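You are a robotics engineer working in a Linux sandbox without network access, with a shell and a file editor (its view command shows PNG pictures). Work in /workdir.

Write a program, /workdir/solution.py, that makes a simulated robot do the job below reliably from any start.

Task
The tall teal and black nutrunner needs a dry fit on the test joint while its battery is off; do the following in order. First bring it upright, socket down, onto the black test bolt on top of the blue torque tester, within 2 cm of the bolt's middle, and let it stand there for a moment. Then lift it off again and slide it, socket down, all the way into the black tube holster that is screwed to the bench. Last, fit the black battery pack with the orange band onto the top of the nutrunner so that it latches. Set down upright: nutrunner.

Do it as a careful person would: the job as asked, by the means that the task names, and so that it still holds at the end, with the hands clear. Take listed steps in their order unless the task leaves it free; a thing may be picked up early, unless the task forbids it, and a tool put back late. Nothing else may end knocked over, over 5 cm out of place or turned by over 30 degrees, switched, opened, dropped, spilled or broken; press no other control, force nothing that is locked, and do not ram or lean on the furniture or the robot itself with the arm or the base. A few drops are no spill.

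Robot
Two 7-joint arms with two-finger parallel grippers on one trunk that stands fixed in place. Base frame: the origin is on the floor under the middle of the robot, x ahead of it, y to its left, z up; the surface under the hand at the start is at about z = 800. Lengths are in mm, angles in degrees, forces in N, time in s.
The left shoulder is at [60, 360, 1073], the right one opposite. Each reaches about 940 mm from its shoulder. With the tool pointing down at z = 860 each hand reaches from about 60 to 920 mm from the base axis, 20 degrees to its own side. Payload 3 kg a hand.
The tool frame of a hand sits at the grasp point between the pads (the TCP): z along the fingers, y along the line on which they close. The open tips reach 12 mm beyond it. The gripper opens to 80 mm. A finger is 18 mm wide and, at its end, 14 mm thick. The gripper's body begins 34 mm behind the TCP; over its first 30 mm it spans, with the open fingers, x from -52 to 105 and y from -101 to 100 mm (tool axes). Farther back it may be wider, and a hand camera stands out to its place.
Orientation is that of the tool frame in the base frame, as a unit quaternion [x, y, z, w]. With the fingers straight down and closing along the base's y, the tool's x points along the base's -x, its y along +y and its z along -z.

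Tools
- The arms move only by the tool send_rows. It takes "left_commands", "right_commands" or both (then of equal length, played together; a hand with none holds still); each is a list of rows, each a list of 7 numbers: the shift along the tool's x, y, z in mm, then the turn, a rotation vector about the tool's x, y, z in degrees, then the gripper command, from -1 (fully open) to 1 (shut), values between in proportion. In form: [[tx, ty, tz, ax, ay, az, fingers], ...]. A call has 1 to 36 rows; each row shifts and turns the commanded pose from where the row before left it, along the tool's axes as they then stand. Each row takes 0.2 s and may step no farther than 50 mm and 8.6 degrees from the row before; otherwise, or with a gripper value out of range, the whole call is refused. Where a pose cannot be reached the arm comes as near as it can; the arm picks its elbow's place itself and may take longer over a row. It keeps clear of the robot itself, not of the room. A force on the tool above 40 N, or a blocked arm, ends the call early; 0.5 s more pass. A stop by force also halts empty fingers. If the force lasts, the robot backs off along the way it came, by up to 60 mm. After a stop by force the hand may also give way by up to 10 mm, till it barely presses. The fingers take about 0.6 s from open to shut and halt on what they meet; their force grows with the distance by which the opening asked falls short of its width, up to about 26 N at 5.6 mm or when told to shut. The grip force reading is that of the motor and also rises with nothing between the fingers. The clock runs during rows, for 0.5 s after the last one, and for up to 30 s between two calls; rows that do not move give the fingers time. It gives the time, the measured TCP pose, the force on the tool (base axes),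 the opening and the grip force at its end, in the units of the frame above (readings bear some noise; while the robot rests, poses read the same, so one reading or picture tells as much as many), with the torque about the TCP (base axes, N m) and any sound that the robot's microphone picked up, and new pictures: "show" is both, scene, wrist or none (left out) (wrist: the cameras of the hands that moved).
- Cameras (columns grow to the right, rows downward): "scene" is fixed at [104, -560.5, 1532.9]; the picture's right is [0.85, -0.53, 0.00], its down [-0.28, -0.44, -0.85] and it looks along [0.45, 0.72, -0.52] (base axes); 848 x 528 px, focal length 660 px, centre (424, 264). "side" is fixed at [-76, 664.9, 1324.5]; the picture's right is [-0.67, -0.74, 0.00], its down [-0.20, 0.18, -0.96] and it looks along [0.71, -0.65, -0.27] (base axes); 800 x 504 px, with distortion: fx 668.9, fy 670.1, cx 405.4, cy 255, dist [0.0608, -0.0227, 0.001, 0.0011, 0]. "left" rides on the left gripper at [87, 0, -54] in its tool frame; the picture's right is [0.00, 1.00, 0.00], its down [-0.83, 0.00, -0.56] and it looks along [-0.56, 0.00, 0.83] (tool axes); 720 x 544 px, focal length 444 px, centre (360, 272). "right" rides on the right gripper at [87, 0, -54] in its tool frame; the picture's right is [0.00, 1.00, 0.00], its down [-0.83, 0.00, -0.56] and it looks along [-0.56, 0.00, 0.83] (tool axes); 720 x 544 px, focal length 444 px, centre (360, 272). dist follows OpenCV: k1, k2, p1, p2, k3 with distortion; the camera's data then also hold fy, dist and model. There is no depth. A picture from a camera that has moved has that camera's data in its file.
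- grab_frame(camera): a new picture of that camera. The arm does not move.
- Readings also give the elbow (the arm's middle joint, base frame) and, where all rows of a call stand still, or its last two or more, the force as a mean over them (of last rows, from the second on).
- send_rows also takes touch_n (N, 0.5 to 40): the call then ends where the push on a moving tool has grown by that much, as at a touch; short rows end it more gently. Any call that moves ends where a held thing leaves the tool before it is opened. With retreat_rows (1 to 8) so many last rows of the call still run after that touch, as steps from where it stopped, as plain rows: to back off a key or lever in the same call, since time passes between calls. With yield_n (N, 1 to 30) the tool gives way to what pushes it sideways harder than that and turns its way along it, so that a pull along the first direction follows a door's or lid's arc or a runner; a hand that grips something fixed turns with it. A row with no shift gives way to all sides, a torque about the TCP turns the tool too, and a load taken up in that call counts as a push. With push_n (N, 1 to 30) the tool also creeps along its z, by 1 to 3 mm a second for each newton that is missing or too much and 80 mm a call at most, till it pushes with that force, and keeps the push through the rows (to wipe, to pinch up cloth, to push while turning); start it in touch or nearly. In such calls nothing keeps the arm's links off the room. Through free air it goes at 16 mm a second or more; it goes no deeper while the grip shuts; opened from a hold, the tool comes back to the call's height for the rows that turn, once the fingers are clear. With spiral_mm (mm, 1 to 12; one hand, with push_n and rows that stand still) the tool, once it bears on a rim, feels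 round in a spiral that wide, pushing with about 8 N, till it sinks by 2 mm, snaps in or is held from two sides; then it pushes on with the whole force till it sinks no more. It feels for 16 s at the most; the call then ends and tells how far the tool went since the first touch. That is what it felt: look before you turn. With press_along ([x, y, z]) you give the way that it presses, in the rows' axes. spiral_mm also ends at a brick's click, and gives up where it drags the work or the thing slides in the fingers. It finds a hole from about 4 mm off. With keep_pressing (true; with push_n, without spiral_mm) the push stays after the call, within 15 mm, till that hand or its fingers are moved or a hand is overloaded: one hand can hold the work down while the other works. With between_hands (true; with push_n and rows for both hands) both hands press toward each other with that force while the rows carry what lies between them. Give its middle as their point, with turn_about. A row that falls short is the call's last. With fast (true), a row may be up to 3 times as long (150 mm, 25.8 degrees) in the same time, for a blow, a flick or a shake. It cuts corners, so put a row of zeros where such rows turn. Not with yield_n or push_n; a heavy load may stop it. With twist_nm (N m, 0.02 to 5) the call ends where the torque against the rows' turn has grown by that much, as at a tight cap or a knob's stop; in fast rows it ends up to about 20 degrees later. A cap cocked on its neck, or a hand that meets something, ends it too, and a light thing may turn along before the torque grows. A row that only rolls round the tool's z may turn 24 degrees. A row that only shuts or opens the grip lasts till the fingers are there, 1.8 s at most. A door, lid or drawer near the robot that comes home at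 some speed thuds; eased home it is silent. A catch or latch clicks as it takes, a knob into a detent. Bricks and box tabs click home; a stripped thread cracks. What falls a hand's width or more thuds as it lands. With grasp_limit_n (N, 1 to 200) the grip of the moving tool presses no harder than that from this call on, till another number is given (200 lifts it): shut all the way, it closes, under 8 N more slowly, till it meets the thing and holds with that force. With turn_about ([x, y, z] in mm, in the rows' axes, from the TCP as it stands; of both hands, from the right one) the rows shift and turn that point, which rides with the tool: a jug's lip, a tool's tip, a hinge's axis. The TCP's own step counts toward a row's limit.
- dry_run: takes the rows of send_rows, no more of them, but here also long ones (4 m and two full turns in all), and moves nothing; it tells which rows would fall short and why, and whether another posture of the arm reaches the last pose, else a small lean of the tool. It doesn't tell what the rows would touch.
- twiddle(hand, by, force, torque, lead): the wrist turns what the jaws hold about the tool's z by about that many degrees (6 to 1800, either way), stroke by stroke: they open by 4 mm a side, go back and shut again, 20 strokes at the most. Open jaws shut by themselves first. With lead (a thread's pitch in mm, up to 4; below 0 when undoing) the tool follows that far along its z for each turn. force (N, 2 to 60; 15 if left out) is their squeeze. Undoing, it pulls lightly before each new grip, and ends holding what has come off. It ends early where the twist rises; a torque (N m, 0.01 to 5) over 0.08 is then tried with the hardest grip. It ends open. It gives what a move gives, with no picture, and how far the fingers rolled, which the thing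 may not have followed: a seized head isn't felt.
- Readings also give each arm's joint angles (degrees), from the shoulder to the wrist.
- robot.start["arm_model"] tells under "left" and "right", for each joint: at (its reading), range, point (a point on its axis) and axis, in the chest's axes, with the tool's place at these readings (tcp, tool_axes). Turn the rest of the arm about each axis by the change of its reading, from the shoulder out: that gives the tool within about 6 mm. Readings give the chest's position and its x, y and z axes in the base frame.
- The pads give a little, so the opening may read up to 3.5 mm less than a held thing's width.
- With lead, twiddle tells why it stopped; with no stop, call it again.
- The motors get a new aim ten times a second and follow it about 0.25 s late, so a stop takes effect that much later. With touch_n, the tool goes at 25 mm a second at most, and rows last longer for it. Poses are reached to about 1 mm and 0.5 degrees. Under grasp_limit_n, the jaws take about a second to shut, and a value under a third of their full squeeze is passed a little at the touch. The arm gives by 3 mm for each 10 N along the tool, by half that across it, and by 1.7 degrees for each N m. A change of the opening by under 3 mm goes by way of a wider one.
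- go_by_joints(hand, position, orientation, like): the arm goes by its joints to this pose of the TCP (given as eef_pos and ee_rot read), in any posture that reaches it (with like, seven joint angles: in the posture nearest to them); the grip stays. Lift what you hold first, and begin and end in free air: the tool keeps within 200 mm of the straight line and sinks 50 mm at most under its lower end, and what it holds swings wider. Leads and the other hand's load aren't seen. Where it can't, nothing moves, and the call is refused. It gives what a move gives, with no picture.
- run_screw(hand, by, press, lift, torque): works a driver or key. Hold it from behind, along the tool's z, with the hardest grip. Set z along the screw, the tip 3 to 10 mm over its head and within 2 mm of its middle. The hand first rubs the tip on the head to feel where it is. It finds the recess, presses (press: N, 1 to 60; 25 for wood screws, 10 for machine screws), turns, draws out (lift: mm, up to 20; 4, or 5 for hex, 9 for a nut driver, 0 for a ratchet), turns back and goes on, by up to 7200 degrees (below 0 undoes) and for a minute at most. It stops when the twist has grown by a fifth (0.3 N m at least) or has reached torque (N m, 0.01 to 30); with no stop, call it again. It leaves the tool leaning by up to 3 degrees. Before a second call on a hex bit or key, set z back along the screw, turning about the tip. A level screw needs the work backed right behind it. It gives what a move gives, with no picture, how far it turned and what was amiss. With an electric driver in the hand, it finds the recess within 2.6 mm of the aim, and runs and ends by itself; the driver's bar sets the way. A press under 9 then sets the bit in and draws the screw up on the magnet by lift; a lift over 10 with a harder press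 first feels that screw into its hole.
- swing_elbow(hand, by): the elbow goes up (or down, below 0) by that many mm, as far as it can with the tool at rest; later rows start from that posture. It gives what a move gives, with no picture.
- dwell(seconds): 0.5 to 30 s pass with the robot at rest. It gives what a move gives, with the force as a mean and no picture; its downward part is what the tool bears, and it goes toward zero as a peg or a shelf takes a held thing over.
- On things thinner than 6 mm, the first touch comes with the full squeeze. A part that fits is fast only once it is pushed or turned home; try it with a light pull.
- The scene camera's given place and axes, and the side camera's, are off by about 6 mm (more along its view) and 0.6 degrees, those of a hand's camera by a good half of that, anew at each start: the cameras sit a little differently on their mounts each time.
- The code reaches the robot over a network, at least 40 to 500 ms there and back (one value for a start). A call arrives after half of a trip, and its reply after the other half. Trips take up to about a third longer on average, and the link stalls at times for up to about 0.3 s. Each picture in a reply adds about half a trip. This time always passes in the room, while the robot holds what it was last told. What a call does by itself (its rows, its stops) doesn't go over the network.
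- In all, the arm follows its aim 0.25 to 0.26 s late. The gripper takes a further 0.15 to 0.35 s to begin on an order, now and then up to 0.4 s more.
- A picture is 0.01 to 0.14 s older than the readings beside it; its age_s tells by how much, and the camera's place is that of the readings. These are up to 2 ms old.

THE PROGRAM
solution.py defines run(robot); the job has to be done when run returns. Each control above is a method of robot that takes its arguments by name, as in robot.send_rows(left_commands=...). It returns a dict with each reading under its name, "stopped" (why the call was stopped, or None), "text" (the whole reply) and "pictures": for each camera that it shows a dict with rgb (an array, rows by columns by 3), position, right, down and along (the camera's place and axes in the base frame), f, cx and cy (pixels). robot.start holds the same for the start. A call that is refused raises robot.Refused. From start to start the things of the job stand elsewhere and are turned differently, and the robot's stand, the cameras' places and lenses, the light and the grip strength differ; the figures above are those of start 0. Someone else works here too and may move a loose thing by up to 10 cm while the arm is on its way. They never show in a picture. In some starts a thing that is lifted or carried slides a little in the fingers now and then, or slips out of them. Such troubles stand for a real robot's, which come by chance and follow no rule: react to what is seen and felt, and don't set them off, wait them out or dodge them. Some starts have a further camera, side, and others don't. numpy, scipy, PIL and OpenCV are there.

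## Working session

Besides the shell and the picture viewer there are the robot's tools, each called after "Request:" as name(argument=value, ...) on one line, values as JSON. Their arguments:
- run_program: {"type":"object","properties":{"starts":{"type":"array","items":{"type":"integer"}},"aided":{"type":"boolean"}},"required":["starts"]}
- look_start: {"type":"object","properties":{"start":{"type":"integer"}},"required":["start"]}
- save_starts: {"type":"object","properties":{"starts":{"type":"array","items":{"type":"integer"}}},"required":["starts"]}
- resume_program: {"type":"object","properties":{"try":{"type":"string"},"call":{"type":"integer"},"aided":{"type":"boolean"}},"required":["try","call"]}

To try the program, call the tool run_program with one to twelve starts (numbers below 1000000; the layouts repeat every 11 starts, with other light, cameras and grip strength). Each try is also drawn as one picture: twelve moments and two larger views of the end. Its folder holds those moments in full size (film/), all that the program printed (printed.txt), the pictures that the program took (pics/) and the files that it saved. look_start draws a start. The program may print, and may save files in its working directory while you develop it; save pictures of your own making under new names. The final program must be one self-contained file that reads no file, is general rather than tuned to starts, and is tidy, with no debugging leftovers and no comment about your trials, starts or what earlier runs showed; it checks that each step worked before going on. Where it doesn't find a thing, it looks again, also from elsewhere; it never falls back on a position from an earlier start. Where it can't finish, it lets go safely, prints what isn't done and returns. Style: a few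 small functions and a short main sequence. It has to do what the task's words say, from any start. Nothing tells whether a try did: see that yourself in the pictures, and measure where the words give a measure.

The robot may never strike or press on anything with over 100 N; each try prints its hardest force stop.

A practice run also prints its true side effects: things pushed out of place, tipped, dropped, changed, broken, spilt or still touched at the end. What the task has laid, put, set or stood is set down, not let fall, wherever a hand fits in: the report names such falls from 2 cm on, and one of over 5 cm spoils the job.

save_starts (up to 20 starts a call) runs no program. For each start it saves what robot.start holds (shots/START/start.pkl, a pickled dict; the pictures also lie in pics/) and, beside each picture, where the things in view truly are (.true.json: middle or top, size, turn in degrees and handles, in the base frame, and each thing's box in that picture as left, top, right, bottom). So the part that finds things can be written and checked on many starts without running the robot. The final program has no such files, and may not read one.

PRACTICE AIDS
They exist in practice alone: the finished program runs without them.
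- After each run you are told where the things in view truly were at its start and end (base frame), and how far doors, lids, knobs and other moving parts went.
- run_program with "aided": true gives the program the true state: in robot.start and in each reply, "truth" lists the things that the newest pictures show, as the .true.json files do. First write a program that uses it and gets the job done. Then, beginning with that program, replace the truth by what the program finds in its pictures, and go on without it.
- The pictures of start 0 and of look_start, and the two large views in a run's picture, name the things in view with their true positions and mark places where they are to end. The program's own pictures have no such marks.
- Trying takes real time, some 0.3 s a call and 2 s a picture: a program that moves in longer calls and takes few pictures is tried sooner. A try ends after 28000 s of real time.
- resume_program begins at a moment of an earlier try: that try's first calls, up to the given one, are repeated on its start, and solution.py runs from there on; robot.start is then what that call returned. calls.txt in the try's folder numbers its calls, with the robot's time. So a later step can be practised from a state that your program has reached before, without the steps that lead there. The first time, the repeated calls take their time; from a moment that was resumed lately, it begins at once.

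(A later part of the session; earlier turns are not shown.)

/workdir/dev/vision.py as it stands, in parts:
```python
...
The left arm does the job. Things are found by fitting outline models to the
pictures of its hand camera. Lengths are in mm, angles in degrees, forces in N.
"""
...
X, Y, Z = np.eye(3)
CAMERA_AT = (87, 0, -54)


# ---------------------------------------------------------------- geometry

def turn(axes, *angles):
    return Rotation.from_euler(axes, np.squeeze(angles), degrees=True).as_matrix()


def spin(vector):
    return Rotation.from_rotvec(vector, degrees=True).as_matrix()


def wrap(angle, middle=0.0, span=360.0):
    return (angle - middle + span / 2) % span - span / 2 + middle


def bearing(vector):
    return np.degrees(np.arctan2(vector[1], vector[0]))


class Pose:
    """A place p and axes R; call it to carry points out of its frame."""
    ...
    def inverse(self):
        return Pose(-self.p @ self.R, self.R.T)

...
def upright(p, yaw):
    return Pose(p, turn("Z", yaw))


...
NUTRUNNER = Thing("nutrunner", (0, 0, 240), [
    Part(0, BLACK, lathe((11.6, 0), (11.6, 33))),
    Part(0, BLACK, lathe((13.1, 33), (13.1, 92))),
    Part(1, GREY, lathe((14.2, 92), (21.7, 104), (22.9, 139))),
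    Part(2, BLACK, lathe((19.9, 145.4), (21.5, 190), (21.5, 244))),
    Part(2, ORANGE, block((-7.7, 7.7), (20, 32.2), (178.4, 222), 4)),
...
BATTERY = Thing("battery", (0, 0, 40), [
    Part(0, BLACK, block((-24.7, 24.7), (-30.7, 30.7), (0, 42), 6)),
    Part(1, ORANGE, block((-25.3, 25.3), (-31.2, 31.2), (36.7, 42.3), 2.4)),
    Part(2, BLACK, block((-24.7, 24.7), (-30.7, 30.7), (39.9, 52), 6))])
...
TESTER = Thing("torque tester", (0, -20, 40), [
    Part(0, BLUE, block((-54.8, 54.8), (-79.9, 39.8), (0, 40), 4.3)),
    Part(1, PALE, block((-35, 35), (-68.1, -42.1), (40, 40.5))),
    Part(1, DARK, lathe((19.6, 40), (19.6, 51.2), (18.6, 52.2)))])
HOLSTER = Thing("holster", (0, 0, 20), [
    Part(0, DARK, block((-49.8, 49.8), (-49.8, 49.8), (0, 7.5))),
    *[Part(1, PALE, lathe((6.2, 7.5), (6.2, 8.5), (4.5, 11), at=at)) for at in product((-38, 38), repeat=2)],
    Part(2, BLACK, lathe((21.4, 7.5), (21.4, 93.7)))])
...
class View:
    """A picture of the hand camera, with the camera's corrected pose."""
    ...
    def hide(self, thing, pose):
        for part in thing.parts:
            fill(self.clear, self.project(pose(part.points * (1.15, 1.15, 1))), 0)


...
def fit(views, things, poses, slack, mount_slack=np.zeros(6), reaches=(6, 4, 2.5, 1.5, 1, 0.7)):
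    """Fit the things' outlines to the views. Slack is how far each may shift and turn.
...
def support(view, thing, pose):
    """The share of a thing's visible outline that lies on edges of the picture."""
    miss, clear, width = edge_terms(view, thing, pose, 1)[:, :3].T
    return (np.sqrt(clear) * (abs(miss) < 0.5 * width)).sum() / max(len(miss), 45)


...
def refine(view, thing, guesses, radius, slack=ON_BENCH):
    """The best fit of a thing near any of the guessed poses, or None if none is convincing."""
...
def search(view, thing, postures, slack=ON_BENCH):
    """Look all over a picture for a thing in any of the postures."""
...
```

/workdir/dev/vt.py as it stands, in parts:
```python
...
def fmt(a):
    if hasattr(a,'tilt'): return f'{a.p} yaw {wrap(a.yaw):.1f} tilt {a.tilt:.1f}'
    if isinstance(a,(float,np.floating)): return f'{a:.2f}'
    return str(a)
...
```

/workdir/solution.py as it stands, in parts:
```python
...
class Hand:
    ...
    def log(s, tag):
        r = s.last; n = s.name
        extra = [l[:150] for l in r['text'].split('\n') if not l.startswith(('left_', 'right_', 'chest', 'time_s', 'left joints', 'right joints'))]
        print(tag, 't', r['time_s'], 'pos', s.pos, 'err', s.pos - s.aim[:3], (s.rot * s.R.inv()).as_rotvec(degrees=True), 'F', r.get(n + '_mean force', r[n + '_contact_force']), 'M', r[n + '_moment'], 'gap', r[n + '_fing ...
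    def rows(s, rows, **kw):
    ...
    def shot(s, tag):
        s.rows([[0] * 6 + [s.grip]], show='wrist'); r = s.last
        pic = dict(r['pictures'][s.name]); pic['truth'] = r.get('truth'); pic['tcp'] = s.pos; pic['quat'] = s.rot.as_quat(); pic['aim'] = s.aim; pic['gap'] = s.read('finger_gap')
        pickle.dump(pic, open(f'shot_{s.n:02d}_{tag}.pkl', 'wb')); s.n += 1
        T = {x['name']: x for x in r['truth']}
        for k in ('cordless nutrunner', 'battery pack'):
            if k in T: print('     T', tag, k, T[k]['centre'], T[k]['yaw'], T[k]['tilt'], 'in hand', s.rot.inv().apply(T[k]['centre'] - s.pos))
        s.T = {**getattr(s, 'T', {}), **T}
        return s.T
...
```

```bash
cd /workdir/dev; cat > motion.py <<'E'


# ---------------------------------------------------------------- the arm

class Trouble(Exception):
    """A step has not worked."""


def pointing_down(p, yaw, lean=0.0):
    return Pose(p, turn("ZY", yaw, 180 - lean))


def heading(p):
    return bearing(np.asarray(p)[:2] - SHOULDER)


def path(start, goal, step):
    """Poses from start to goal, eased at both ends; the wrist turns the way that its range allows."""
    swing = wrap(goal.yaw, heading(goal.p) - 45) - wrap(start.yaw, heading(start.p) - 45)
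    rest = Rotation.from_matrix(start.R.T @ turn("Z", -swing) @ goal.R).as_rotvec(degrees=True)
    length = max(np.linalg.norm(goal.p - start.p) / step, (abs(swing) + np.linalg.norm(rest)) / 8, 0.1)
    shares = (1 - np.cos(np.linspace(0, np.pi, int(np.ceil(1.6 * length)) + 1))) / 2
    return [Pose(start.p + s * (goal.p - start.p), turn("Z", s * swing) @ start.R @ spin(s * rest)) for s in shares]


class Arm:
    """One arm, its commanded pose, its camera's mount, and the thing it holds with its pose in the hand."""

    def __init__(self, robot, name):
        self.robot, self.name, self.reply = robot, name, robot.start
        self.aim, self.grip, self.mount = self.tool, -1.0, Pose()
        self.thing = self.held = None

    def read(self, key):
        return np.array(self.reply[f"{self.name}_{key}"], float)

    @property
    def tool(self):
        return Pose(self.read("eef_pos"), Rotation.from_quat(self.read("ee_rot")).as_matrix())

    def send(self, steps, grips, **options):
        rows = np.c_[steps, np.broadcast_to(grips, len(steps))].tolist()
        self.reply = self.robot.send_rows(**{f"{self.name}_commands": rows}, **options)

    def move(self, goal, step=40.0, **options):
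        """Go straight to a pose; False if a touch ended the move."""
        poses = path(self.aim, goal, step)
        if len(poses) > 34:
            return self.move(poses[len(poses) // 2], step, **options) and self.move(goal, step, **options)
        steps = [a.inverse() * b for a, b in zip(poses, poses[1:])] + [Pose()] * 3
        self.send([np.r_[s.p, Rotation.from_matrix(s.R).as_rotvec(degrees=True)] for s in steps], self.grip, **options)
        line = goal.p - self.aim.p
        if self.reply["stopped"]:
            reached = self.aim.p + line * np.clip((self.tool.p - self.aim.p) @ line / (line @ line + 1e-9), 0, 1)
            goal = Pose(reached, min(poses, key=lambda pose: np.linalg.norm(pose.p - reached)).R)
        astray = np.linalg.norm(self.tool.p - goal.p) > 6 or "out of reach" in self.reply["text"]
        self.aim = self.tool if astray else goal
        if self.thing and self.read("finger_gap") < 20:
            lost, self.thing = self.thing, None
            raise Trouble(f"the {lost.name} slipped out of the fingers")
        if astray or self.reply["stopped"] and not options:
            raise Trouble("the hand did not get where it was sent")
        return not self.reply["stopped"]

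    def carry(self, goal, step=25.0, **options):
        return self.move(goal * self.held.inverse(), step, **options)

    def fingers(self, *grips):
        self.grip = grips[-1]
        self.send(np.zeros((len(grips), 6)), grips)

    def look(self):
        self.send(np.zeros((1, 6)), self.grip, show="wrist")
        return View(self.reply["pictures"][self.name], self.mount, self.tool, self.read("finger_gap"))


# ---------------------------------------------------------------- finding things

def standing():
    return [upright(BENCH * Z, yaw) for yaw in range(0, 360, 20)]


def survey(arm, things):
    """The poses of things on the bench, seen from as many lookouts as it takes."""
    found = {}
    for place, yaw, lean in LOOKOUTS:
        arm.move(pointing_down(place, yaw, lean))
        view = arm.look()
        for thing in things:
            found[thing.name] = found.get(thing.name) or search(view, thing, standing())
        if all(found.values()):
            return found
    raise Trouble("not to be seen: " + ", ".join(name for name in found if not found[name]))


def look_round(arm, places):
    """Find all four things, then measure the fixtures and the camera's mount together, from three sides."""
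    places.update(survey(arm, [TESTER, HOLSTER, NUTRUNNER, BATTERY]))
    fixtures, views = [TESTER, HOLSTER], [arm.look()]
    middle = (places[TESTER.name].p + places[HOLSTER.name].p) / 2
    for offset, yaw, lean in SIDES:
        arm.move(pointing_down(middle + offset, yaw, lean))
        views.append(arm.look())
    for view in views:
        view.hide(NUTRUNNER, places[NUTRUNNER.name])
    poses, mount = fit(views, fixtures, [places[f.name] for f in fixtures], FIXED, MOUNT)
    for thing, pose in zip(fixtures, poses):
        if sum(support(view, thing, pose) > 0.7 for view in views) < 2:
            raise Trouble(f"the views of the {thing.name} do not agree")
        places[thing.name] = pose
    arm.mount = arm.mount * mount


def look_at_load(arm):
    """Measure how the held thing sits in the fingers; returns how far its foot has shifted there."""
    view, before = arm.look(), arm.held
    scored = []
    for drop, swing in product((0, 7, 14), (0, -5, 5, -11, 11)):
        guess = arm.tool * Pose(drop * Z, turn("Y", swing)) * before
        (pose,), _ = fit([view], [arm.thing], [guess], IN_HAND)
        scored.append((support(view, arm.thing, pose), pose))
        if scored[-1][0] > 0.8:
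            break
    share, pose = max(scored, key=lambda s: s[0])
    DEBUG('load', share, len(scored), pose, (arm.tool.inverse() * pose).p)
    if share < 0.5:
        raise Trouble(f"the {arm.thing.name} is not to be seen in the fingers")
    arm.held = arm.tool.inverse() * pose
    return np.linalg.norm(arm.held.p - before.p)


# ---------------------------------------------------------------- handling

def grasp_on(thing, pose):
    """The hand's pose on a standing thing: across the nutrunner's head, clear of its controls, or the battery's sides."""
    if thing is NUTRUNNER:
        return pointing_down(pose((0, 1.8, 266)), wrap(pose.yaw, heading(pose.p) - 30, 180), LEAN)
    return pointing_down(pose((0, 0, 32)), wrap(pose.yaw + 90, heading(pose.p), 180))


def approach(arm, thing, pose):
    """Come down round a thing in stages; its pose, and whether it stayed put till the fingers were round it."""
    for height in (120, 55, 0):
        goal = grasp_on(thing, pose)
        if abs(wrap(goal.yaw - arm.aim.yaw)) > 170:
            goal = pointing_down(goal.p, goal.yaw + 180, 180 - goal.tilt)
        if height:
            arm.move(Pose(np.minimum(goal.p + height * Z, (np.inf, np.inf, TRAVEL)), goal.R))
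        elif not arm.move(goal, 6, touch_n=3):
            return pose, False
        view = arm.look()
        seen = refine(view, thing, [pose], 30)
        if not seen or np.linalg.norm(seen.p - pose.p) > 3 + height / 10:
            return seen or search(view, thing, standing()), False
        pose = seen
    return pose, True


def rise(arm):
    arm.move(arm.aim + max(TRAVEL - arm.aim.p[2], 0) * Z, 25)


def take(arm, places, thing):
    """Grasp a thing and lift it a little, following it if it has been moved."""
    for _ in range(5):
        goal = grasp_on(thing, places[thing.name])
        arm.move(Pose((*goal.p[:2], TRAVEL), goal.R))
        pose, ready = approach(arm, thing, places[thing.name])
        if ready:
            arm.fingers(*[1] * 5)
            if arm.read("finger_gap") > 40:
                places[thing.name], arm.thing, arm.held = pose, thing, arm.tool.inverse() * pose
                return arm.move(arm.aim + 25 * Z, 8)
            arm.fingers(*[-1] * 4)
        rise(arm)
        places[thing.name] = pose or survey(arm, [thing])[thing.name]
    raise Trouble(f"the {thing.name} could not be grasped")


def bring(arm, goal):
    """Carry the held thing to a pose, making up for any shift in the fingers."""
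    for _ in range(4):
        arm.carry(goal)
        if look_at_load(arm) < 1:
            return arm.carry(goal)
    raise Trouble(f"the {arm.thing.name} keeps sliding in the fingers")


def lower_into(arm, home, clearance):
    """Lower the nutrunner to home; where it catches on an edge, lift it and try just beside."""
    for offset in PROBES:
        bring(arm, home + (*offset, clearance))
        arm.carry(home + (*offset, -6), 4, touch_n=5)
        short = (arm.tool * arm.held).p[2] - home.p[2]
        DEBUG('probe', (arm.tool * arm.held).p - home.p)
        if short < 3:
            return
        clearance = short + 5
    raise Trouble("the nutrunner does not go home")


def let_go(arm):
    """Give the held thing's weight to what is under it, open gently and rise clear."""
    arm.move(arm.aim)
    for _ in range(6):
        if arm.read("mean force")[2] < -1.5:
            arm.move(arm.aim + -1.0 * Z)
    arm.thing = None
    arm.fingers(*np.linspace(1 - (arm.read("finger_gap") - 1) / 40, -1, 7), -1)
    rise(arm)


# ---------------------------------------------------------------- the job

def check_standing(arm, places, home):
    """See that the nutrunner stands by itself with its foot at home."""
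    pose = refine(arm.look(), NUTRUNNER, [home], 30, LOOSE)
    if not pose or np.linalg.norm(pose.p - home.p) > 6 or pose.tilt > 5:
        raise Trouble("the nutrunner does not stand where it was put")
    places[NUTRUNNER.name] = pose


def dry_fit(arm, places):
    """Stand the nutrunner on the test bolt for a moment."""
    take(arm, places, NUTRUNNER)
    rise(arm)
    look_at_load(arm)
    foot = places[TESTER.name](ON_BOLT * Z)
    home = upright(foot, heading(foot) + (arm.tool * arm.held).yaw - arm.tool.yaw)
    lower_into(arm, home, 20)
    let_go(arm)
    arm.robot.dwell(seconds=3)
    check_standing(arm, places, home)


def holster(arm, places):
    """Slide the nutrunner all the way into the holster, contact plate away from the robot."""
    take(arm, places, NUTRUNNER)
    rise(arm)
    look_at_load(arm)
    foot = places[HOLSTER.name](IN_HOLSTER * Z)
    home = upright(foot, heading(foot) - 90)
    lower_into(arm, home, 92)
    let_go(arm)
    check_standing(arm, places, home)


def fit_battery(arm, places):
    """Set the battery on the nutrunner's head and slide it against the contact plate till it latches."""
    take(arm, places, BATTERY)
    look_at_load(arm)
    seat = places[NUTRUNNER.name] * Pose(280 * Z)
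    arm.move(arm.aim + (seat.p[2] + 25 - (arm.tool * arm.held).p[2]) * Z, 25)
    bring(arm, seat * Pose((0, -18, 22)))
    if arm.carry(seat * Pose((0, -18, -8)), 2.5, touch_n=2):
        raise Trouble("the battery did not meet the nutrunner's head")
    arm.move(arm.aim + 32 * seat.R[:, 1], 2.5, touch_n=6)
    if "snap" not in arm.reply["text"]:
        raise Trouble("the battery did not latch")
    let_go(arm)
    arm.move(arm.aim + (-100, 0, 20))
    arm.look()


def run(robot):
    Arm(robot, "right").move(pointing_down(PARKING, 0))
    arm, places = Arm(robot, "left"), {}
    for step in (look_round, dry_fit, holster, fit_battery):
        step(arm, places)
E
python - <<'E'
s=open('vision.py').read()
s=s.replace('''CAMERA_AT = (87, 0, -54)
''','''CAMERA_AT = (87, 0, -54)
SHOULDER = (60, 360)
BENCH = 800
TRAVEL = 1170
LEAN = 6
ON_BOLT, IN_HOLSTER = 54.7, 15
PARKING = (380, -560, 1250)
LOOKOUTS = [((420, 140, 1390), 0, -20), ((450, -50, 1300), -30, -20), ((450, 300, 1300), 0, -20)]
SIDES = [((-93, 14, 385), -15, -15), ((0, 85, 370), -90, -10), ((-95, -135, 365), 55, 0)]
PROBES = [(0, 0), (0, 0)] + [r * turn("Z", a + 15 * r)[:2, 0] for r in (1.4, 2.8) for a in range(0, 360, 60)]
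FIXED = np.array([20, 20, 3, 0.01, 0.01, 20])
MOUNT = np.array([3, 3, 3, 0.35, 0.35, 0.35])
IN_HAND = np.array([5, 5, 5, 5, 5, 2])
LOOSE = np.array([10, 10, 3, 2, 2, 10])
''')
open('vision.py','w').write(s)
E
cat > tail.py <<'E'


# ================= development only
import pickle as _pk, traceback as _tb, inspect as _in
np.set_printoptions(precision=1, suppress=True, linewidth=200)
def _fmt(a):
    if hasattr(a, 'tilt'): return f'{a.p} yaw {wrap(a.yaw):.1f} tilt {a.tilt:.1f}'
    if isinstance(a, (float, np.floating)): return f'{a:.2f}'
    return str(a)
def DEBUG(*a): print('     ', *map(_fmt, a))
_send, _look, _run, _n = Arm.send, Arm.look, run, [0, 0]
def _where(): return '/'.join(f.function for f in _in.stack()[::-1] if f.filename.endswith('solution.py') and not f.function.startswith(('_', 'run', '<')))
def _s(s, steps, grips, **o):
    _send(s, steps, grips, **o); r, n = s.reply, s.name
    extra = [l[:260] for l in r['text'].split('\n') if l and not l.startswith(('left_', 'right_', 'chest', 'time_s', 'left joints', 'right joints', 'pic', 'Pic'))]
    if 'show' not in o or r['stopped'] or 'heard' in r['text']:
        print('t', r['time_s'], _where(), s.tool.p, f'yaw {wrap(s.tool.yaw):.0f}', 'F', np.array(r.get(n + '_mean force', r[n + '_contact_force'])), 'M', r[n + '_moment'], 'gap', r[n + '_finger_gap'], r[n + '_grasp_force'], 'STOP=' + repr(r['stopped']) if r['stopped'] else '', extra or '')
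def _l(s):
    v = _look(s); r = s.reply
    pic = dict(r['pictures'][s.name]); pic.update(truth=r.get('truth'), tcp=s.tool.p, quat=s.read('ee_rot'), gap=s.read('finger_gap'), mount=(s.mount.p, s.mount.R), held=(s.held.p, s.held.R) if s.thing else None, where=_where())
    pic['rgb'] = cv2.imencode('.png', pic['rgb'])[1].ravel()
    _pk.dump(pic, open(f'shot_{_n[0]:03d}.pkl', 'wb'))
    print('   LOOK', _n[0], 't', r['time_s'], _where(), *[f"| {t['name'][:3]} {t['centre']} {t['yaw']} {t['tilt']}" for t in r.get('truth') or [] if t['name'] in ('cordless nutrunner', 'battery pack')]); _n[0] += 1
    return v
Arm.send, Arm.look = _s, _l
def run(robot):
    res = 'RETURNED'
    try: _run(robot)
    except Exception as e: print(_tb.format_exc()); res = 'CRASH ' + repr(e)
    print(' ' * 3000, res)
E
cat > build.sh <<'E'
cd /workdir; cat dev/vision.py dev/motion.py dev/tail.py > solution.py; python -c "import solution"
E
sh build.sh; python - <<'E'
import sys; sys.path.insert(0,'/workdir')
from solution import *
for t,d,y,p in [((-40,0,36),430,-15,-15),((0,0,36),440,-90,-10),((0,0,36),450,55,0)]:
    print(np.array(t)-pointing_down((0,0,0),y,p).R@(np.array([-0.5625, 0, 0.8268]) * d + [87, 0, -54]))
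E
```

```text
Traceback (most recent call last):
  File "<string>", line 1, in <module>
    import solution
  File "/workdir/solution.py", line 23, in <module>
    PROBES = [(0, 0), (0, 0)] + [r * turn("Z", a + 15 * r)[:2, 0] for r in (1.4, 2.8) for a in range(0, 360, 60)]
                                     ^^^^
NameError: name 'turn' is not defined
Traceback (most recent call last):
  File "<stdin>", line 2, in <module>
  File "/workdir/solution.py", line 23, in <module>
    PROBES = [(0, 0), (0, 0)] + [r * turn("Z", a + 15 * r)[:2, 0] for r in (1.4, 2.8) for a in range(0, 360, 60)]
                                     ^^^^
NameError: name 'turn' is not defined
```

```bash
cd /workdir/dev; sed -i 's/^PROBES = .*/PROBES = [(0, 0), (0, 0)] + [(r * np.cos(a + r), r * np.sin(a + r)) for r in (1.4, 2.8) for a in np.radians(range(0, 360, 60))]/' vision.py; sh build.sh; python - <<'E'
import sys; sys.path.insert(0,'/workdir')
from solution import *
for t,d,y,p in [((-40,0,36),430,-15,-15),((0,0,36),440,-90,-10),((0,0,36),450,55,0)]:
    print(np.array(t)-pointing_down((0,0,0),y,p).R@(np.array([-0.5625, 0, 0.8268]) * d + [87, 0, -54]))
E
head -8 ../runs/014_start3/printed.txt | cut -c1-100
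```

```text
[-109.1   18.5  367.3]
[ -0.  104.3 369. ]
[ -95.3 -136.1  354.1]
mv t 3.4 pos [ 379.3 -562.5 1249.3] err [-0.7 -2.5 -0.7] [0. 0. 0.] F [-0.22, -0.48, -0.15] M [0.01,
mv t 6.2 pos [ 418.6  140.8 1389. ] err [-1.4  0.8 -1. ] [-0.1 -0.3  0.1] F [-0.66, -0.35, 0.59] M [
     T survey cordless nutrunner [489.0, 30.0, 940.0] 113.0 0 in hand [-217.3 -110.1  399.2]
mv t 10.1 pos [ 649.6  167.4 1167.7] err [-1.3  1.4  0.4] [0.2 0.  0.3] F [0.1, 0.14, -0.16] M [0.01
     T c1 cordless nutrunner [489.0, 30.0, 940.0] 113.0 0 in hand [  57.  -174.3  251. ]
mv t 14.3 pos [ 759.2  252.3 1169.4] err [-0.8  0.5  0.4] [ 0.1 -0.2 -0. ] F [0.35, 0.09, 0.14] M [-
     T c2 cordless nutrunner [489.0, 30.0, 940.0] 113.0 0 in hand [-258.8 -270.8  186.3]
mv t 20.5 pos [ 664.3   12.  1154.2] err [-0.4  0.6  0.1] [-0.  -0.2  0. ] F [0.23, -0.44, 0.05] M [
```

```bash
cd /workdir/dev; sed -i 's/^SIDES = .*/SIDES = [((-110, 20, 365), -15, -15), ((-10, 105, 360), -90, -10), ((-95, -135, 355), 55, 0)]/' vision.py; sh build.sh
```

```text
(no output)
```

Request:
run_program(starts=[0,3], aided=true)

```text
start 0: the program ran to its end; ended at 161 s after 42 calls; force stops 0; side effects: none; picture: runs/015_start0/film.png
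truly, at the start (base frame, mm): cordless nutrunner middle [418.0, 140.0, 940.0], turned -103.0 degrees; torque tester middle [680.0, 75.0, 826.0], turned -90.0 degrees; tool holster top [720.0, 220.0, 812.0], turned -90.0 degrees; direction switch middle [405.0, 113.0, 1062.0], slid to 0.0 (shut 0.0, open 12.0); nutrunner trigger middle [444.0, 134.0, 1000.0], slid to -0.0 (shut 0.0, open 6.0); pallet switch middle [675.0, 405.0, 882.0], turned to 0.0 degrees (shut 0.0, open 90.0)
truly, at the end (base frame, mm): cordless nutrunner middle [418.0, 140.0, 940.0], turned -103.0 degrees; torque tester middle [680.0, 75.0, 826.0], turned -90.0 degrees; tool holster top [720.0, 220.0, 812.0], turned -90.0 degrees; direction switch middle [405.0, 113.0, 1062.0], slid to 0.0 (shut 0.0, open 12.0); nutrunner trigger middle [444.0, 134.0, 1000.0], slid to -0.0 (shut 0.0, open 6.0)
truly, parts that move: direction switch slides from 0 (shut) to 12 (open) mm: 0 at the start, 0 to 0 on the way, 0 at the end; nutrunner trigger slides from 0 (shut) to 6 (open) mm: -0 at the start, -0 to -0 on the way, -0 at the end; pallet switch turns from 0 (shut) to 90 (open) degrees: 0 at the start, 0 to 0 on the way, 0 at the end; test bolt turns from 0 (shut) to 790 (open) degrees: 0 at the start, 0 to 0 on the way, 0 at the end; emergency stop button slides from 0 (shut) to 8 (open) mm: 0 at the start, 0 to 0 on the way, 0 at the end; scanner trigger slides from 0 (shut) to 4 (open) mm: -0 at the start, -0 to -0 on the way, -0 at the end; slide switch turns from 0 (shut) to 90 (open) degrees: 0 at the start, 0 to 0 on the way, 0 at the end; reset button slides from 0 (shut) to 4 (open) mm: -0 at the start, -0 to -0 on the way, -0 at the end
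                                                                                                                                                                                                                                                                                                                                                                                                                                                                                                                                                                                                                                                                                                                                                                                                                                                                                                                                                                                                                                                                                                                                                                                                                                                                                                                                                                                                                                                                                                                                                                                                                                                                                                                                                                                                                                                                                                                                                                                                                                                                                                                                                                                                                                                                                                                                                                                                                                                                                                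                                                CRASH Trouble('the nutrunner could not be grasped')

start 3: the program ran to its end; ended at 101 s after 44 calls; force stops 0; side effects: none; picture: runs/015_start3/film.png
truly, at the start (base frame, mm): cordless nutrunner middle [489.0, 30.0, 940.0], turned 113.0 degrees; torque tester middle [730.0, 75.0, 826.0], turned -90.0 degrees; tool holster top [770.0, 220.0, 812.0], turned -90.0 degrees; direction switch middle [483.0, 59.0, 1062.0], slid to 0.0 (shut 0.0, open 12.0); nutrunner trigger middle [464.0, 19.0, 1000.0], slid to -0.0 (shut 0.0, open 6.0); pallet switch middle [725.0, 405.0, 882.0], turned to 0.0 degrees (shut 0.0, open 90.0); slide switch middle [725.0, 495.0, 882.0], turned to 0.0 degrees (shut 0.0, open 90.0); emergency stop button middle [820.0, 390.0, 898.0], slid to 0.0 (shut 0.0, open 8.0)
truly, at the end (base frame, mm): cordless nutrunner middle [749.0, 75.0, 995.0], turned 157.0 degrees; torque tester middle [730.0, 75.0, 826.0], turned -90.0 degrees; tool holster top [770.0, 220.0, 812.0], turned -90.0 degrees; direction switch middle [724.0, 92.0, 1117.0], slid to 0.1 (shut 0.0, open 12.0); nutrunner trigger middle [739.0, 50.0, 1055.0], slid to -0.0 (shut 0.0, open 6.0); test bolt middle [750.0, 75.0, 856.0], turned to 0.0 degrees (shut 0.0, open 790.0); scanner trigger middle [865.0, 52.0, 834.0], slid to -0.0 (shut 0.0, open 4.0); flange bolt middle [765.0, -45.0, 826.0], turned 48.0 degrees; flange bolt middle [730.0, -45.0, 826.0], turned -21.0 degrees; flange bolt middle [695.0, -45.0, 826.0], turned -90.0 degrees; barcode scanner middle [853.0, 45.0, 821.0], turned -90.0 degrees; flange bolt middle [765.0, -90.0, 826.0], turned 71.0 degrees; flange bolt middle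 [730.0, -90.0, 826.0], turned 2.0 degrees; flange bolt middle [695.0, -90.0, 826.0], turned -67.0 degrees; bolt tray middle [730.0, -90.0, 818.0], turned -90.0 degrees; flange bolt middle [730.0, -135.0, 826.0], turned 25.0 degrees
truly, parts that move: direction switch slides from 0 (shut) to 12 (open) mm: 0 at the start, 0 to 0.1 on the way, 0.1 at the end; nutrunner trigger slides from 0 (shut) to 6 (open) mm: -0 at the start, -0 to -0 on the way, -0 at the end; pallet switch turns from 0 (shut) to 90 (open) degrees: 0 at the start, 0 to 0 on the way, 0 at the end; slide switch turns from 0 (shut) to 90 (open) degrees: 0 at the start, 0 to 0 on the way, 0 at the end; emergency stop button slides from 0 (shut) to 8 (open) mm: 0 at the start, 0 to 0 on the way, 0 at the end; test bolt turns from 0 (shut) to 790 (open) degrees: 0 at the start, 0 to 0 on the way, 0 at the end; scanner trigger slides from 0 (shut) to 4 (open) mm: -0 at the start, -0 to -0 on the way, -0 at the end; reset button slides from 0 (shut) to 4 (open) mm: -0 at the start, -0 to -0 on the way, -0 at the end
                                                                                                                                                                                                                                                                                                                                                                                                                                                                                                                                                                                                                                                                                                                                                                                                                                                                                                                                                                                                                                                                                                                                                                                                                                                                                                                                                    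                                                                                                                                                                                                                                                                                                                                                                                                                                                                                                                                                                                                                                                                                                                                                                                                                                                                                                                                                                                                                                                                                                                                                                                 CRASH Trouble('the nutrunner does not stand where it was put')
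```

```bash
cd /workdir; cut -c1-240 runs/015_start0/printed.txt | head -30;  cut -c1-300 runs/015_start3/printed.txt | head -80 | tail -66
```

```text
t 4.9 move [ 378.8 -561.3 1249.9] yaw 0 F [ 0.1 -0.3  0.3] M [-0.01, 0.03, -0.01] gap 79.8 0.0  
t 8.3 look_round/survey/move [ 419.6  141.7 1391. ] yaw 0 F [ 0.  -0.1  0.3] M [-0.01, 0.0, 0.0] gap 80.0 0.0  
   LOOK 0 t 9.2 look_round/survey | cor [418.0, 140.0, 940.0] -103.0 0
      refine torque tester 0.92 0.70 [695.3  71.7 800. ] yaw -90.7 tilt 0.0
      refine holster 1.00 0.91 [716.7 216.9 800. ] yaw 89.4 tilt 0.0
      refine nutrunner 0.99 0.76 [414.8 139.2 800. ] yaw -103.9 tilt 0.0
      refine battery 0.89 0.83 [ 473.1 -151.6  800. ] yaw 88.5 tilt 0.0
   LOOK 1 t 20.9 look_round | cor [418.0, 140.0, 940.0] -103.0 0
t 24.8 look_round/move [ 595.6  164.7 1166.1] yaw -15 F [ 0.1  0.1 -0. ] M [0.02, -0.01, 0.04] gap 80.0 0.2  
   LOOK 2 t 25.8 look_round | cor [418.0, 140.0, 940.0] -103.0 0
t 30.6 look_round/move [ 696.1  249.3 1159.7] yaw -90 F [ 0.1 -0.2  0.2] M [-0.01, 0.0, 0.01] gap 80.0 0.0  
   LOOK 3 t 31.5 look_round | cor [418.0, 140.0, 940.0] -103.0 0
t 39.3 look_round/move [ 610.9   10.3 1155.9] yaw 55 F [0.  0.1 0.1] M [-0.03, 0.01, 0.0] gap 80.0 0.1  
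   LOOK 4 t 40.3 look_round | cor [418.0, 140.0, 940.0] -103.0 0
t 48.5 dry_fit/take/move [ 416.5  139.4 1169.7] yaw -104 F [-0.3  0.1  0.1] M [0.0, -0.01, 0.0] gap 80.0 0.0  
t 50.0 dry_fit/take/approach/move [ 416.5  139.4 1169.7] yaw -104 F [0.1 0.  0. ] M [0.0, 0.01, 0.02] gap 80.0 0.1  
   LOOK 5 t 51.0 dry_fit/take/approach | cor [418.0, 140.0, 940.0] -103.0 0
      refine nutrunner 0.76 0.59 [418.2 139.7 800.5] yaw -103.6 tilt 0.1
      refine nutrunner 0.76 0.59 [418.2 139.7 800.5] yaw -103.6 tilt 0.1
t 55.0 dry_fit/take/rise/move [ 416.5  139.4 1169.7] yaw -104 F [-0.   0.   0.1] M [-0.01, 0.01, 0.0] gap 80.0 0.1  
t 61.6 dry_fit/take/survey/move [ 419.5  140.4 1390.4] yaw -0 F [-0.   0.3  0.1] M [-0.03, 0.04, 0.03] gap 80.0 0.1  
   LOOK 6 t 62.6 dry_fit/take/survey | cor [418.0, 140.0, 940.0] -103.0 0
      refine nutrunner 0.99 0.75 [418.5 140.  800. ] yaw -103.5 tilt 0.0
t 72.0 dry_fit/take/move [ 419.6  139.8 1170.2] yaw -103 F [ 0.1  0.  -0. ] M [-0.01, -0.01, 0.0] gap 80.0 0.0  
t 73.5 dry_fit/take/approach/move [ 419.6  139.8 1170.2] yaw -103 F [ 0.3  0.1 -0.2] M [0.01, -0.01, -0.01] gap 80.0 0.0  
   LOOK 7 t 74.5 dry_fit/take/approach | cor [418.0, 140.0, 940.0] -103.0 0
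      refine nutrunner 0.76 0.59 [418.1 139.4 800.5] yaw -103.6 tilt 0.1
      refine nutrunner 0.77 0.59 [418.2 139.4 800.5] yaw -103.5 tilt 0.1
t 78.6 dry_fit/take/rise/move [ 419.6  139.8 1170.2] yaw -103 F [-0.1 -0.   0.1] M [0.02, -0.01, 0.03] gap 80.0 0.1  
t 85.2 dry_fit/take/survey/move [ 418.8  140.5 1390.4] yaw -0 F [ 0.3  0.1 -0.1] M [0.02, 0.01, -0.01] gap 80.0 0.0  
   LOOK 2 t 24.8 look_round | cor [489.0, 30.0, 940.0] 113.0 0
t 29.3 look_round/move [ 751.2  252.5 1160.3] yaw -90 F [-0.  -0.1 -0.1] M [-0.02, 0.02, -0.02] gap 80.1 0.0  
   LOOK 3 t 30.1 look_round | cor [489.0, 30.0, 940.0] 113.0 0
t 37.7 look_round/move [ 666.5   12.5 1155.1] yaw 55 F [ 0.2 -0.2  0.2] M [-0.02, 0.0, 0.04] gap 80.1 0.1  
   LOOK 4 t 38.5 look_round | cor [489.0, 30.0, 940.0] 113.0 0
t 45.0 dry_fit/take/move [ 487.2   28.6 1169.5] yaw -66 F [-0.2  0.1 -0.1] M [-0.01, 0.01, 0.01] gap 80.1 0.0  
t 46.3 dry_fit/take/approach/move [ 487.3   28.7 1169.5] yaw -66 F [-0.   0.2  0.1] M [0.01, -0.01, -0.01] gap 80.1 0.0  
   LOOK 5 t 47.1 dry_fit/take/approach | cor [489.0, 30.0, 940.0] 113.0 0 | bat [530.0, -150.0, 826.0] -90.0 0
      refine nutrunner 0.81 0.74 [488.9  30.1 800.5] yaw 113.4 tilt 0.0
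t 48.8 dry_fit/take/approach/move [ 487.3   28.8 1123. ] yaw -66 F [-0.1 -0.1 -0.6] M [-0.01, 0.0, 0.01] gap 80.1 0.0  
   LOOK 6 t 49.6 dry_fit/take/approach | cor [489.0, 30.0, 940.0] 113.0 0 | bat [530.0, -150.0, 826.0] -90.0 0
      refine nutrunner 0.86 0.81 [488.9  30.5 800.8] yaw 113.3 tilt 0.0
t 54.0 dry_fit/take/approach/move [ 487.    29.5 1067.9] yaw -66 F [-0.1 -0.  -0. ] M [0.03, -0.02, -0.02] gap 80.1 0.1  
   LOOK 7 t 54.7 dry_fit/take/approach | cor [489.0, 30.0, 940.0] 113.0 0 | bat [530.0, -150.0, 826.0] -90.0 0
      refine nutrunner 0.86 0.74 [488.7  30.6 800.9] yaw 113.0 tilt 0.0
t 56.6 dry_fit/take/fingers [ 487.2   29.7 1067.9] yaw -66 F [0.3 0.  1.6] M [0.01, 0.01, 0.01] gap 65.7 29.5  
t 58.8 dry_fit/take/move [ 488.3   29.6 1091.8] yaw -66 F [ 0.1 -0.2 -8.3] M [-0.04, 0.02, 0.01] gap 65.7 29.7  
t 61.1 dry_fit/rise/move [ 486.5   30.1 1169.2] yaw -66 F [-0.1 -0.2 -8.6] M [0.02, 0.01, 0.01] gap 65.7 30.1  
   LOOK 8 t 61.9 dry_fit/look_at_load | cor [488.0, 31.0, 1041.0] 113.0 0 | bat [530.0, -150.0, 826.0] -90.0 0
      load 0.91 1 [487.7  31.  902.3] yaw 113.0 tilt 0.1 [ 27.8   2.6 265.4]
t 66.8 dry_fit/lower_into/bring/carry/move [ 749.5   73.7 1142.1] yaw -23 F [-0.  -0.2 -8.2] M [0.0, 0.03, 0.02] gap 65.7 29.9  
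   LOOK 9 t 67.5 dry_fit/lower_into/bring/look_at_load | cor [751.0, 75.0, 1014.0] 157.0 0
      load 0.85 1 [750.7  75.8 875.7] yaw 157.0 tilt 0.2 [ 27.3   2.2 265. ]
t 69.0 dry_fit/lower_into/bring/carry/move [ 749.5   73.7 1142.1] yaw -23 F [ 0.1  0.1 -8.1] M [0.0, 0.04, -0.02] gap 65.7 29.9  
t 71.2 dry_fit/lower_into/carry/move [ 751.6   73.2 1128.6] yaw -23 F [ 0.5  0.  -8.5] M [-0.05, 0.0, 0.01] gap 65.7 30.5 STOP="stopped in row 8 (left hand): the force on the tool changed by as much as was asked; the commanded pose now lies on the row's line, as far along as the tool got" ["stopped 
      probe [1.9 0.8 6.5]
t 72.6 dry_fit/lower_into/bring/carry/move [ 751.8   73.7 1133.2] yaw -23 F [ 0.   0.3 -8.4] M [-0.03, 0.01, 0.01] gap 65.7 29.8  
   LOOK 10 t 73.3 dry_fit/lower_into/bring/look_at_load | cor [753.0, 75.0, 1005.0] 157.0 0
      load 0.83 1 [752.6  75.8 866.8] yaw 157.0 tilt 0.2 [ 27.7   2.1 264.9]
t 74.8 dry_fit/lower_into/bring/carry/move [ 751.8   73.7 1133.2] yaw -23 F [ 0.1 -0.1 -7.8] M [0.01, 0.02, 0.02] gap 65.7 29.9  
t 76.3 dry_fit/lower_into/carry/move [ 751.3   72.8 1128.7] yaw -23 F [ 1.   0.  -7.3] M [-0.01, 0.01, -0.01] gap 65.7 29.8 STOP="stopped in row 5 (left hand): the force on the tool changed by as much as was asked; the commanded pose now lies on the row's line, as far along as the tool got" ["stoppe
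      probe [1.2 0.5 6.6]
t 77.7 dry_fit/lower_into/bring/carry/move [ 750.8   75.3 1133.6] yaw -23 F [-0.2  0.1 -8.2] M [0.01, 0.03, 0.0] gap 65.7 29.9  
   LOOK 11 t 78.5 dry_fit/lower_into/bring/look_at_load | cor [752.0, 77.0, 1006.0] 157.0 0
      load 0.83 1 [751.4  77.3 867.2] yaw 156.9 tilt 0.1 [ 27.8   2.  264.9]
t 80.0 dry_fit/lower_into/bring/carry/move [ 750.8   75.3 1133.6] yaw -23 F [ 0.2  0.  -8.6] M [-0.02, 0.07, 0.03] gap 65.7 29.8  
t 81.6 dry_fit/lower_into/carry/move [ 751.4   75.  1128.8] yaw -23 F [ 0.6  0.1 -7.2] M [0.03, 0.05, 0.0] gap 65.7 30.2 STOP="stopped in row 6 (left hand): the force on the tool changed by as much as was asked; the commanded pose now lies on the row's line, as far along as the tool got" ["stopped i
      probe [1.2 2.6 6.7]
t 83.0 dry_fit/lower_into/bring/carry/move [ 749.5   74.1 1133.1] yaw -23 F [ 0.  -0.1 -8.5] M [-0.04, -0.01, 0.04] gap 65.7 30.5  
   LOOK 12 t 83.8 dry_fit/lower_into/bring/look_at_load | cor [751.0, 76.0, 1006.0] 157.0 0
      load 0.83 1 [750.   76.3 866.8] yaw 156.9 tilt 0.2 [ 28.    2.1 265. ]
t 85.2 dry_fit/lower_into/bring/carry/move [ 749.5   74.1 1133.3] yaw -23 F [-0.1 -0.3 -8.6] M [-0.02, -0.01, -0.02] gap 65.7 29.9  
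t 87.3 dry_fit/lower_into/carry/move [ 748.5   74.  1122.6] yaw -23 F [-0.8 -0.1 -6.9] M [-0.07, -0.02, 0.01] gap 65.7 29.1 STOP="stopped in row 8 (left hand): the force on the tool changed by as much as was asked; the commanded pose now lies on the row's line, as far along as the tool got" ["stoppe
      probe [-1.   0.5  0.4]
t 88.7 dry_fit/let_go/move [ 748.6   74.  1122.8] yaw -23 F [-0.1 -0.3 -8.3] M [-0.07, -0.02, 0.0] gap 65.7 29.8  
t 90.1 dry_fit/let_go/move [ 747.9   73.8 1122.6] yaw -23 F [ 0.4 -0.3 -4.8] M [-0.11, -0.13, 0.04] gap 65.7 30.4  
t 91.5 dry_fit/let_go/move [ 748.2   73.7 1122.6] yaw -23 F [ 0.5 -0.6 -1. ] M [-0.07, -0.06, 0.04] gap 65.7 29.7  
t 94.9 dry_fit/let_go/fingers [ 747.7   73.6 1122.7] yaw -23 F [ 0.  -0.1 -1.1] M [-0.02, 0.02, -0.03] gap 80.2 0.1  
t 96.8 dry_fit/let_go/rise/move [ 749.7   73.5 1168.8] yaw -23 F [-0.   0.3  0.3] M [-0.02, -0.01, 0.0] gap 80.2 0.0  
   LOOK 13 t 101.2 dry_fit/check_standing | cor [749.0, 75.0, 995.0] 157.0 0
      refine nutrunner 0.86 0.45 [749.1  75.3 856.1] yaw 157.4 tilt 0.0
Traceback (most recent call last):
  File "solution.py", line 614, in run
    try: _run(robot)
         ~~~~^^^^^^^
  File "solution.py", line 586, in run
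    step(arm, places)
    ~~~~^^^^^^^^^^^^^
  File "solution.py", line 550, in dry_fit
    check_standing(arm, places, home)
    ~~~~~~~~~~~~~~^^^^^^^^^^^^^^^^^^^
  File "solution.py", line 536, in check_standing
    raise Trouble("the nutrunner does not stand where it was put")
<run_path>.Trouble: the nutrunner does not stand where it was put

                                                                                                                                                                                                                                                                                                            
```

```bash
cd /workdir/dev; cat > x1.py <<'E'

np.set_printoptions(precision=2, suppress=True, linewidth=200)
def run(robot):
    Arm(robot, "right").move(pointing_down(PARKING, 0))
    a = Arm(robot, "left")
    def go(d, step=25., **k):
        a.move(a.aim + d, step, **k); print(str(d).ljust(18), step, k, 'err', a.tool.p - a.aim.p, Rotation.from_matrix(a.tool.R @ a.aim.R.T).as_rotvec(degrees=True), 'tip', a.tool(265*Z) - a.aim(265*Z))
    a.move(pointing_down((700, 75, 1145), -23, 6)); go((0,0,0)); go((0,0,0))
    for i in range(4): go((0,0,-15), 4, touch_n=5); go((0,0,15))
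    for i in range(4): go((0,0,-4), 4, touch_n=5); go((0,0,4))
    for i in range(8): go((0,0,-1.5))
    for i in range(6): go((0.3,0,0))
    for i in range(6): go((0,-0.3,0))
    for i in range(4): go((-1,0,0)); go((1,0,0))
    for i in range(4): go((0,1,0)); go((0,-1,0))
    print(' '*3000)
E
cat vision.py motion.py x1.py > ../solution.py
```

```text
(no output)
```

Request:
run_program(starts=[3], aided=true)

```text
start 3: the program ran to its end; ended at 87 s after 56 calls; force stops 0; side effects: none; picture: runs/016_start3/film.png
truly, at the start (base frame, mm): cordless nutrunner middle [489.0, 30.0, 940.0], turned 113.0 degrees; torque tester middle [730.0, 75.0, 826.0], turned -90.0 degrees; tool holster top [770.0, 220.0, 812.0], turned -90.0 degrees; direction switch middle [483.0, 59.0, 1062.0], slid to 0.0 (shut 0.0, open 12.0); nutrunner trigger middle [464.0, 19.0, 1000.0], slid to -0.0 (shut 0.0, open 6.0); pallet switch middle [725.0, 405.0, 882.0], turned to 0.0 degrees (shut 0.0, open 90.0); slide switch middle [725.0, 495.0, 882.0], turned to 0.0 degrees (shut 0.0, open 90.0); emergency stop button middle [820.0, 390.0, 898.0], slid to 0.0 (shut 0.0, open 8.0)
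truly, at the end (base frame, mm): cordless nutrunner middle [489.0, 30.0, 940.0], turned 113.0 degrees; torque tester middle [730.0, 75.0, 826.0], turned -90.0 degrees; tool holster top [770.0, 220.0, 812.0], turned -90.0 degrees; direction switch middle [483.0, 59.0, 1062.0], slid to 0.0 (shut 0.0, open 12.0); nutrunner trigger middle [464.0, 19.0, 1000.0], slid to -0.0 (shut 0.0, open 6.0); test bolt middle [750.0, 75.0, 856.0], turned to 0.0 degrees (shut 0.0, open 790.0); flange bolt middle [695.0, -45.0, 826.0], turned -90.0 degrees; flange bolt middle [730.0, -45.0, 826.0], turned -21.0 degrees; flange bolt middle [765.0, -45.0, 826.0], turned 48.0 degrees; scanner trigger middle [865.0, 52.0, 834.0], slid to -0.0 (shut 0.0, open 4.0); flange bolt middle [695.0, -90.0, 826.0], turned -67.0 degrees; flange bolt middle [730.0, -90.0, 826.0], turned 2.0 degrees; flange bolt middle [765.0, -90.0, 826.0], turned 71.0 degrees; barcode scanner middle [853.0, 45.0, 821.0], turned -90.0 degrees; bolt tray middle [730.0, -90.0, 818.0], turned -90.0 degrees; flange bolt middle [695.0, -135.0, 826.0], turned -44.0 degrees
truly, parts that move: direction switch slides from 0 (shut) to 12 (open) mm: 0 at the start, 0 to 0 on the way, 0 at the end; nutrunner trigger slides from 0 (shut) to 6 (open) mm: -0 at the start, -0 to -0 on the way, -0 at the end; pallet switch turns from 0 (shut) to 90 (open) degrees: 0 at the start, 0 to 0 on the way, 0 at the end; slide switch turns from 0 (shut) to 90 (open) degrees: 0 at the start, 0 to 0 on the way, 0 at the end; emergency stop button slides from 0 (shut) to 8 (open) mm: 0 at the start, 0 to 0 on the way, 0 at the end; test bolt turns from 0 (shut) to 790 (open) degrees: 0 at the start, 0 to 0 on the way, 0 at the end; scanner trigger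 slides from 0 (shut) to 4 (open) mm: -0 at the start, -0 to -0 on the way, -0 at the end
```

```bash
cd /workdir; cut -c1-150 runs/016_start3/printed.txt
```

```text
(0, 0, 0)          25.0 {} err [0.2 0.6 0.9] [0.08 0.14 0.02] tip [-0.43  0.97  0.83]
(0, 0, 0)          25.0 {} err [0.2 0.6 0.9] [0.08 0.14 0.02] tip [-0.43  0.97  0.83]
(0, 0, -15)        4 {'touch_n': 5} err [-0.5 -0.6  1.4] [0.08 0.14 0.02] tip [-1.13 -0.23  1.33]
(0, 0, 15)         25.0 {} err [ 0.2 -1.1  1.4] [0.19 0.11 0.03] tip [-0.32 -0.21  1.32]
(0, 0, -15)        4 {'touch_n': 5} err [0.  0.1 0. ] [0.08 0.14 0.02] tip [-0.63  0.47 -0.07]
(0, 0, 15)         25.0 {} err [-0.3  0.3 -0.5] [0.06 0.02 0.02] tip [-0.41  0.56 -0.52]
(0, 0, -15)        4 {'touch_n': 5} err [-0.7  0.   0.7] [0.06 0.02 0.02] tip [-0.81  0.26  0.68]
(0, 0, 15)         25.0 {} err [-0.4 -1.7  0.9] [0.06 0.02 0.02] tip [-0.51 -1.44  0.88]
(0, 0, -15)        4 {'touch_n': 5} err [-0.5 -0.4  0.3] [0.06 0.02 0.02] tip [-0.61 -0.14  0.28]
(0, 0, 15)         25.0 {} err [ 0.3 -0.8 -0.7] [0.06 0.02 0.02] tip [ 0.19 -0.54 -0.72]
(0, 0, -4)         4 {'touch_n': 5} err [ 0.1 -0.7  0.4] [0.06 0.02 0.02] tip [-0.01 -0.44  0.38]
(0, 0, 4)          25.0 {} err [ 0.1 -0.8  0.3] [0.06 0.02 0.02] tip [-0.01 -0.54  0.28]
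(0, 0, -4)         4 {'touch_n': 5} err [-0.5 -0.1  1.3] [0.06 0.02 0.02] tip [-0.61  0.16  1.28]
(0, 0, 4)          25.0 {} err [-0.2  0.1  1.2] [0.06 0.02 0.02] tip [-0.31  0.36  1.18]
(0, 0, -4)         4 {'touch_n': 5} err [-0.2  0.   0.7] [0.06 0.02 0.02] tip [-0.31  0.26  0.68]
(0, 0, 4)          25.0 {} err [ 0.3 -0.9 -0.3] [0.06 0.02 0.02] tip [ 0.19 -0.64 -0.32]
(0, 0, -4)         4 {'touch_n': 5} err [-0.1 -0.1  0.7] [0.06 0.02 0.02] tip [-0.21  0.16  0.68]
(0, 0, 4)          25.0 {} err [ 0.  -0.2  0.6] [0.06 0.02 0.02] tip [-0.11  0.06  0.58]
(0, 0, -1.5)       25.0 {} err [-0.2  0.2  0.5] [0.06 0.02 0.02] tip [-0.31  0.46  0.48]
(0, 0, -1.5)       25.0 {} err [-0.5 -0.1  0.5] [0.06 0.02 0.02] tip [-0.61  0.16  0.48]
(0, 0, -1.5)       25.0 {} err [-0.4 -0.2  0.3] [0.06 0.02 0.02] tip [-0.51  0.06  0.28]
(0, 0, -1.5)       25.0 {} err [-0.5 -0.2  0.5] [0.06 0.02 0.02] tip [-0.61  0.06  0.48]
(0, 0, -1.5)       25.0 {} err [0.1 0.4 0.9] [0.06 0.02 0.02] tip [-0.01  0.66  0.88]
(0, 0, -1.5)       25.0 {} err [0.8 1.1 0.1] [0.06 0.02 0.02] tip [0.69 1.36 0.08]
(0, 0, -1.5)       25.0 {} err [-0.1  0.3  0.1] [0.06 0.02 0.02] tip [-0.21  0.56  0.08]
(0, 0, -1.5)       25.0 {} err [-0.1  0.4 -0.4] [0.06 0.02 0.02] tip [-0.21  0.66 -0.42]
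(0.3, 0, 0)        25.0 {} err [-0.4  0.4 -0.4] [0.06 0.02 0.02] tip [-0.51  0.66 -0.42]
(0.3, 0, 0)        25.0 {} err [-0.7  0.4 -0.4] [0.06 0.02 0.02] tip [-0.81  0.66 -0.42]
(0.3, 0, 0)        25.0 {} err [-1.   0.4 -0.4] [0.06 0.02 0.02] tip [-1.11  0.66 -0.42]
(0.3, 0, 0)        25.0 {} err [-0.9  0.1  0.4] [0.06 0.02 0.02] tip [-1.01  0.36  0.38]
(0.3, 0, 0)        25.0 {} err [-0.5  0.5  0.3] [0.06 0.02 0.02] tip [-0.61  0.76  0.28]
(0.3, 0, 0)        25.0 {} err [-0.8  0.5  0.3] [0.06 0.02 0.02] tip [-0.91  0.76  0.28]
(0, -0.3, 0)       25.0 {} err [-1.  -0.1  0.5] [0.06 0.02 0.02] tip [-1.11  0.16  0.48]
(0, -0.3, 0)       25.0 {} err [-1.1  0.2  0.5] [0.06 0.02 0.02] tip [-1.21  0.46  0.48]
(0, -0.3, 0)       25.0 {} err [-1.1  0.5  0.5] [0.06 0.02 0.02] tip [-1.21  0.76  0.48]
(0, -0.3, 0)       25.0 {} err [-0.4 -0.   0.5] [0.06 0.02 0.02] tip [-0.51  0.26  0.48]
(0, -0.3, 0)       25.0 {} err [-1.1  0.4 -0.2] [0.06 0.02 0.02] tip [-1.21  0.66 -0.22]
(0, -0.3, 0)       25.0 {} err [-0.8 -0.  -0.3] [0.06 0.02 0.02] tip [-0.91  0.26 -0.32]
(-1, 0, 0)         25.0 {} err [-0.5 -0.6 -0.4] [0.06 0.02 0.02] tip [-0.61 -0.34 -0.42]
(1, 0, 0)          25.0 {} err [-0.7  0.3  0.7] [0.06 0.02 0.02] tip [-0.81  0.56  0.68]
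(-1, 0, 0)         25.0 {} err [0.2 0.3 0.7] [0.06 0.02 0.02] tip [0.09 0.56 0.68]
(1, 0, 0)          25.0 {} err [ 0.  -0.8  0.7] [0.06 0.02 0.02] tip [-0.11 -0.54  0.68]
(-1, 0, 0)         25.0 {} err [-0.4 -1.3  0.9] [0.06 0.02 0.02] tip [-0.51 -1.04  0.88]
(1, 0, 0)          25.0 {} err [-0.4 -0.7  0.8] [0.06 0.02 0.02] tip [-0.51 -0.44  0.78]
(-1, 0, 0)         25.0 {} err [-0.6 -1.2  0.8] [0.06 0.02 0.02] tip [-0.71 -0.94  0.78]
(1, 0, 0)          25.0 {} err [-1.6 -1.2  0.7] [0.06 0.02 0.02] tip [-1.71 -0.94  0.68]
(0, 1, 0)          25.0 {} err [-0.7 -1.6  0.7] [0.06 0.02 0.02] tip [-0.81 -1.34  0.68]
(0, -1, 0)         25.0 {} err [-1.6 -1.1  0.8] [0.06 0.02 0.02] tip [-1.71 -0.84  0.78]
(0, 1, 0)          25.0 {} err [-0.8 -1.3  0.8] [0.06 0.02 0.02] tip [-0.91 -1.04  0.78]
(0, -1, 0)         25.0 {} err [-1.7 -1.2  0.6] [0.06 0.02 0.02] tip [-1.81 -0.94  0.58]
(0, 1, 0)          25.0 {} err [-1.  -0.7  0.8] [0.06 0.02 0.02] tip [-1.11 -0.44  0.78]
(0, -1, 0)         25.0 {} err [-1.   0.3  0.8] [0.06 0.02 0.02] tip [-1.11  0.56  0.78]
(0, 1, 0)          25.0 {} err [-1.  -0.7  0.8] [0.06 0.02 0.02] tip [-1.11 -0.44  0.78]
(0, -1, 0)         25.0 {} err [-1.   0.3  0.8] [0.06 0.02 0.02] tip [-1.11  0.56  0.78]
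                                                                                                                                                      
```

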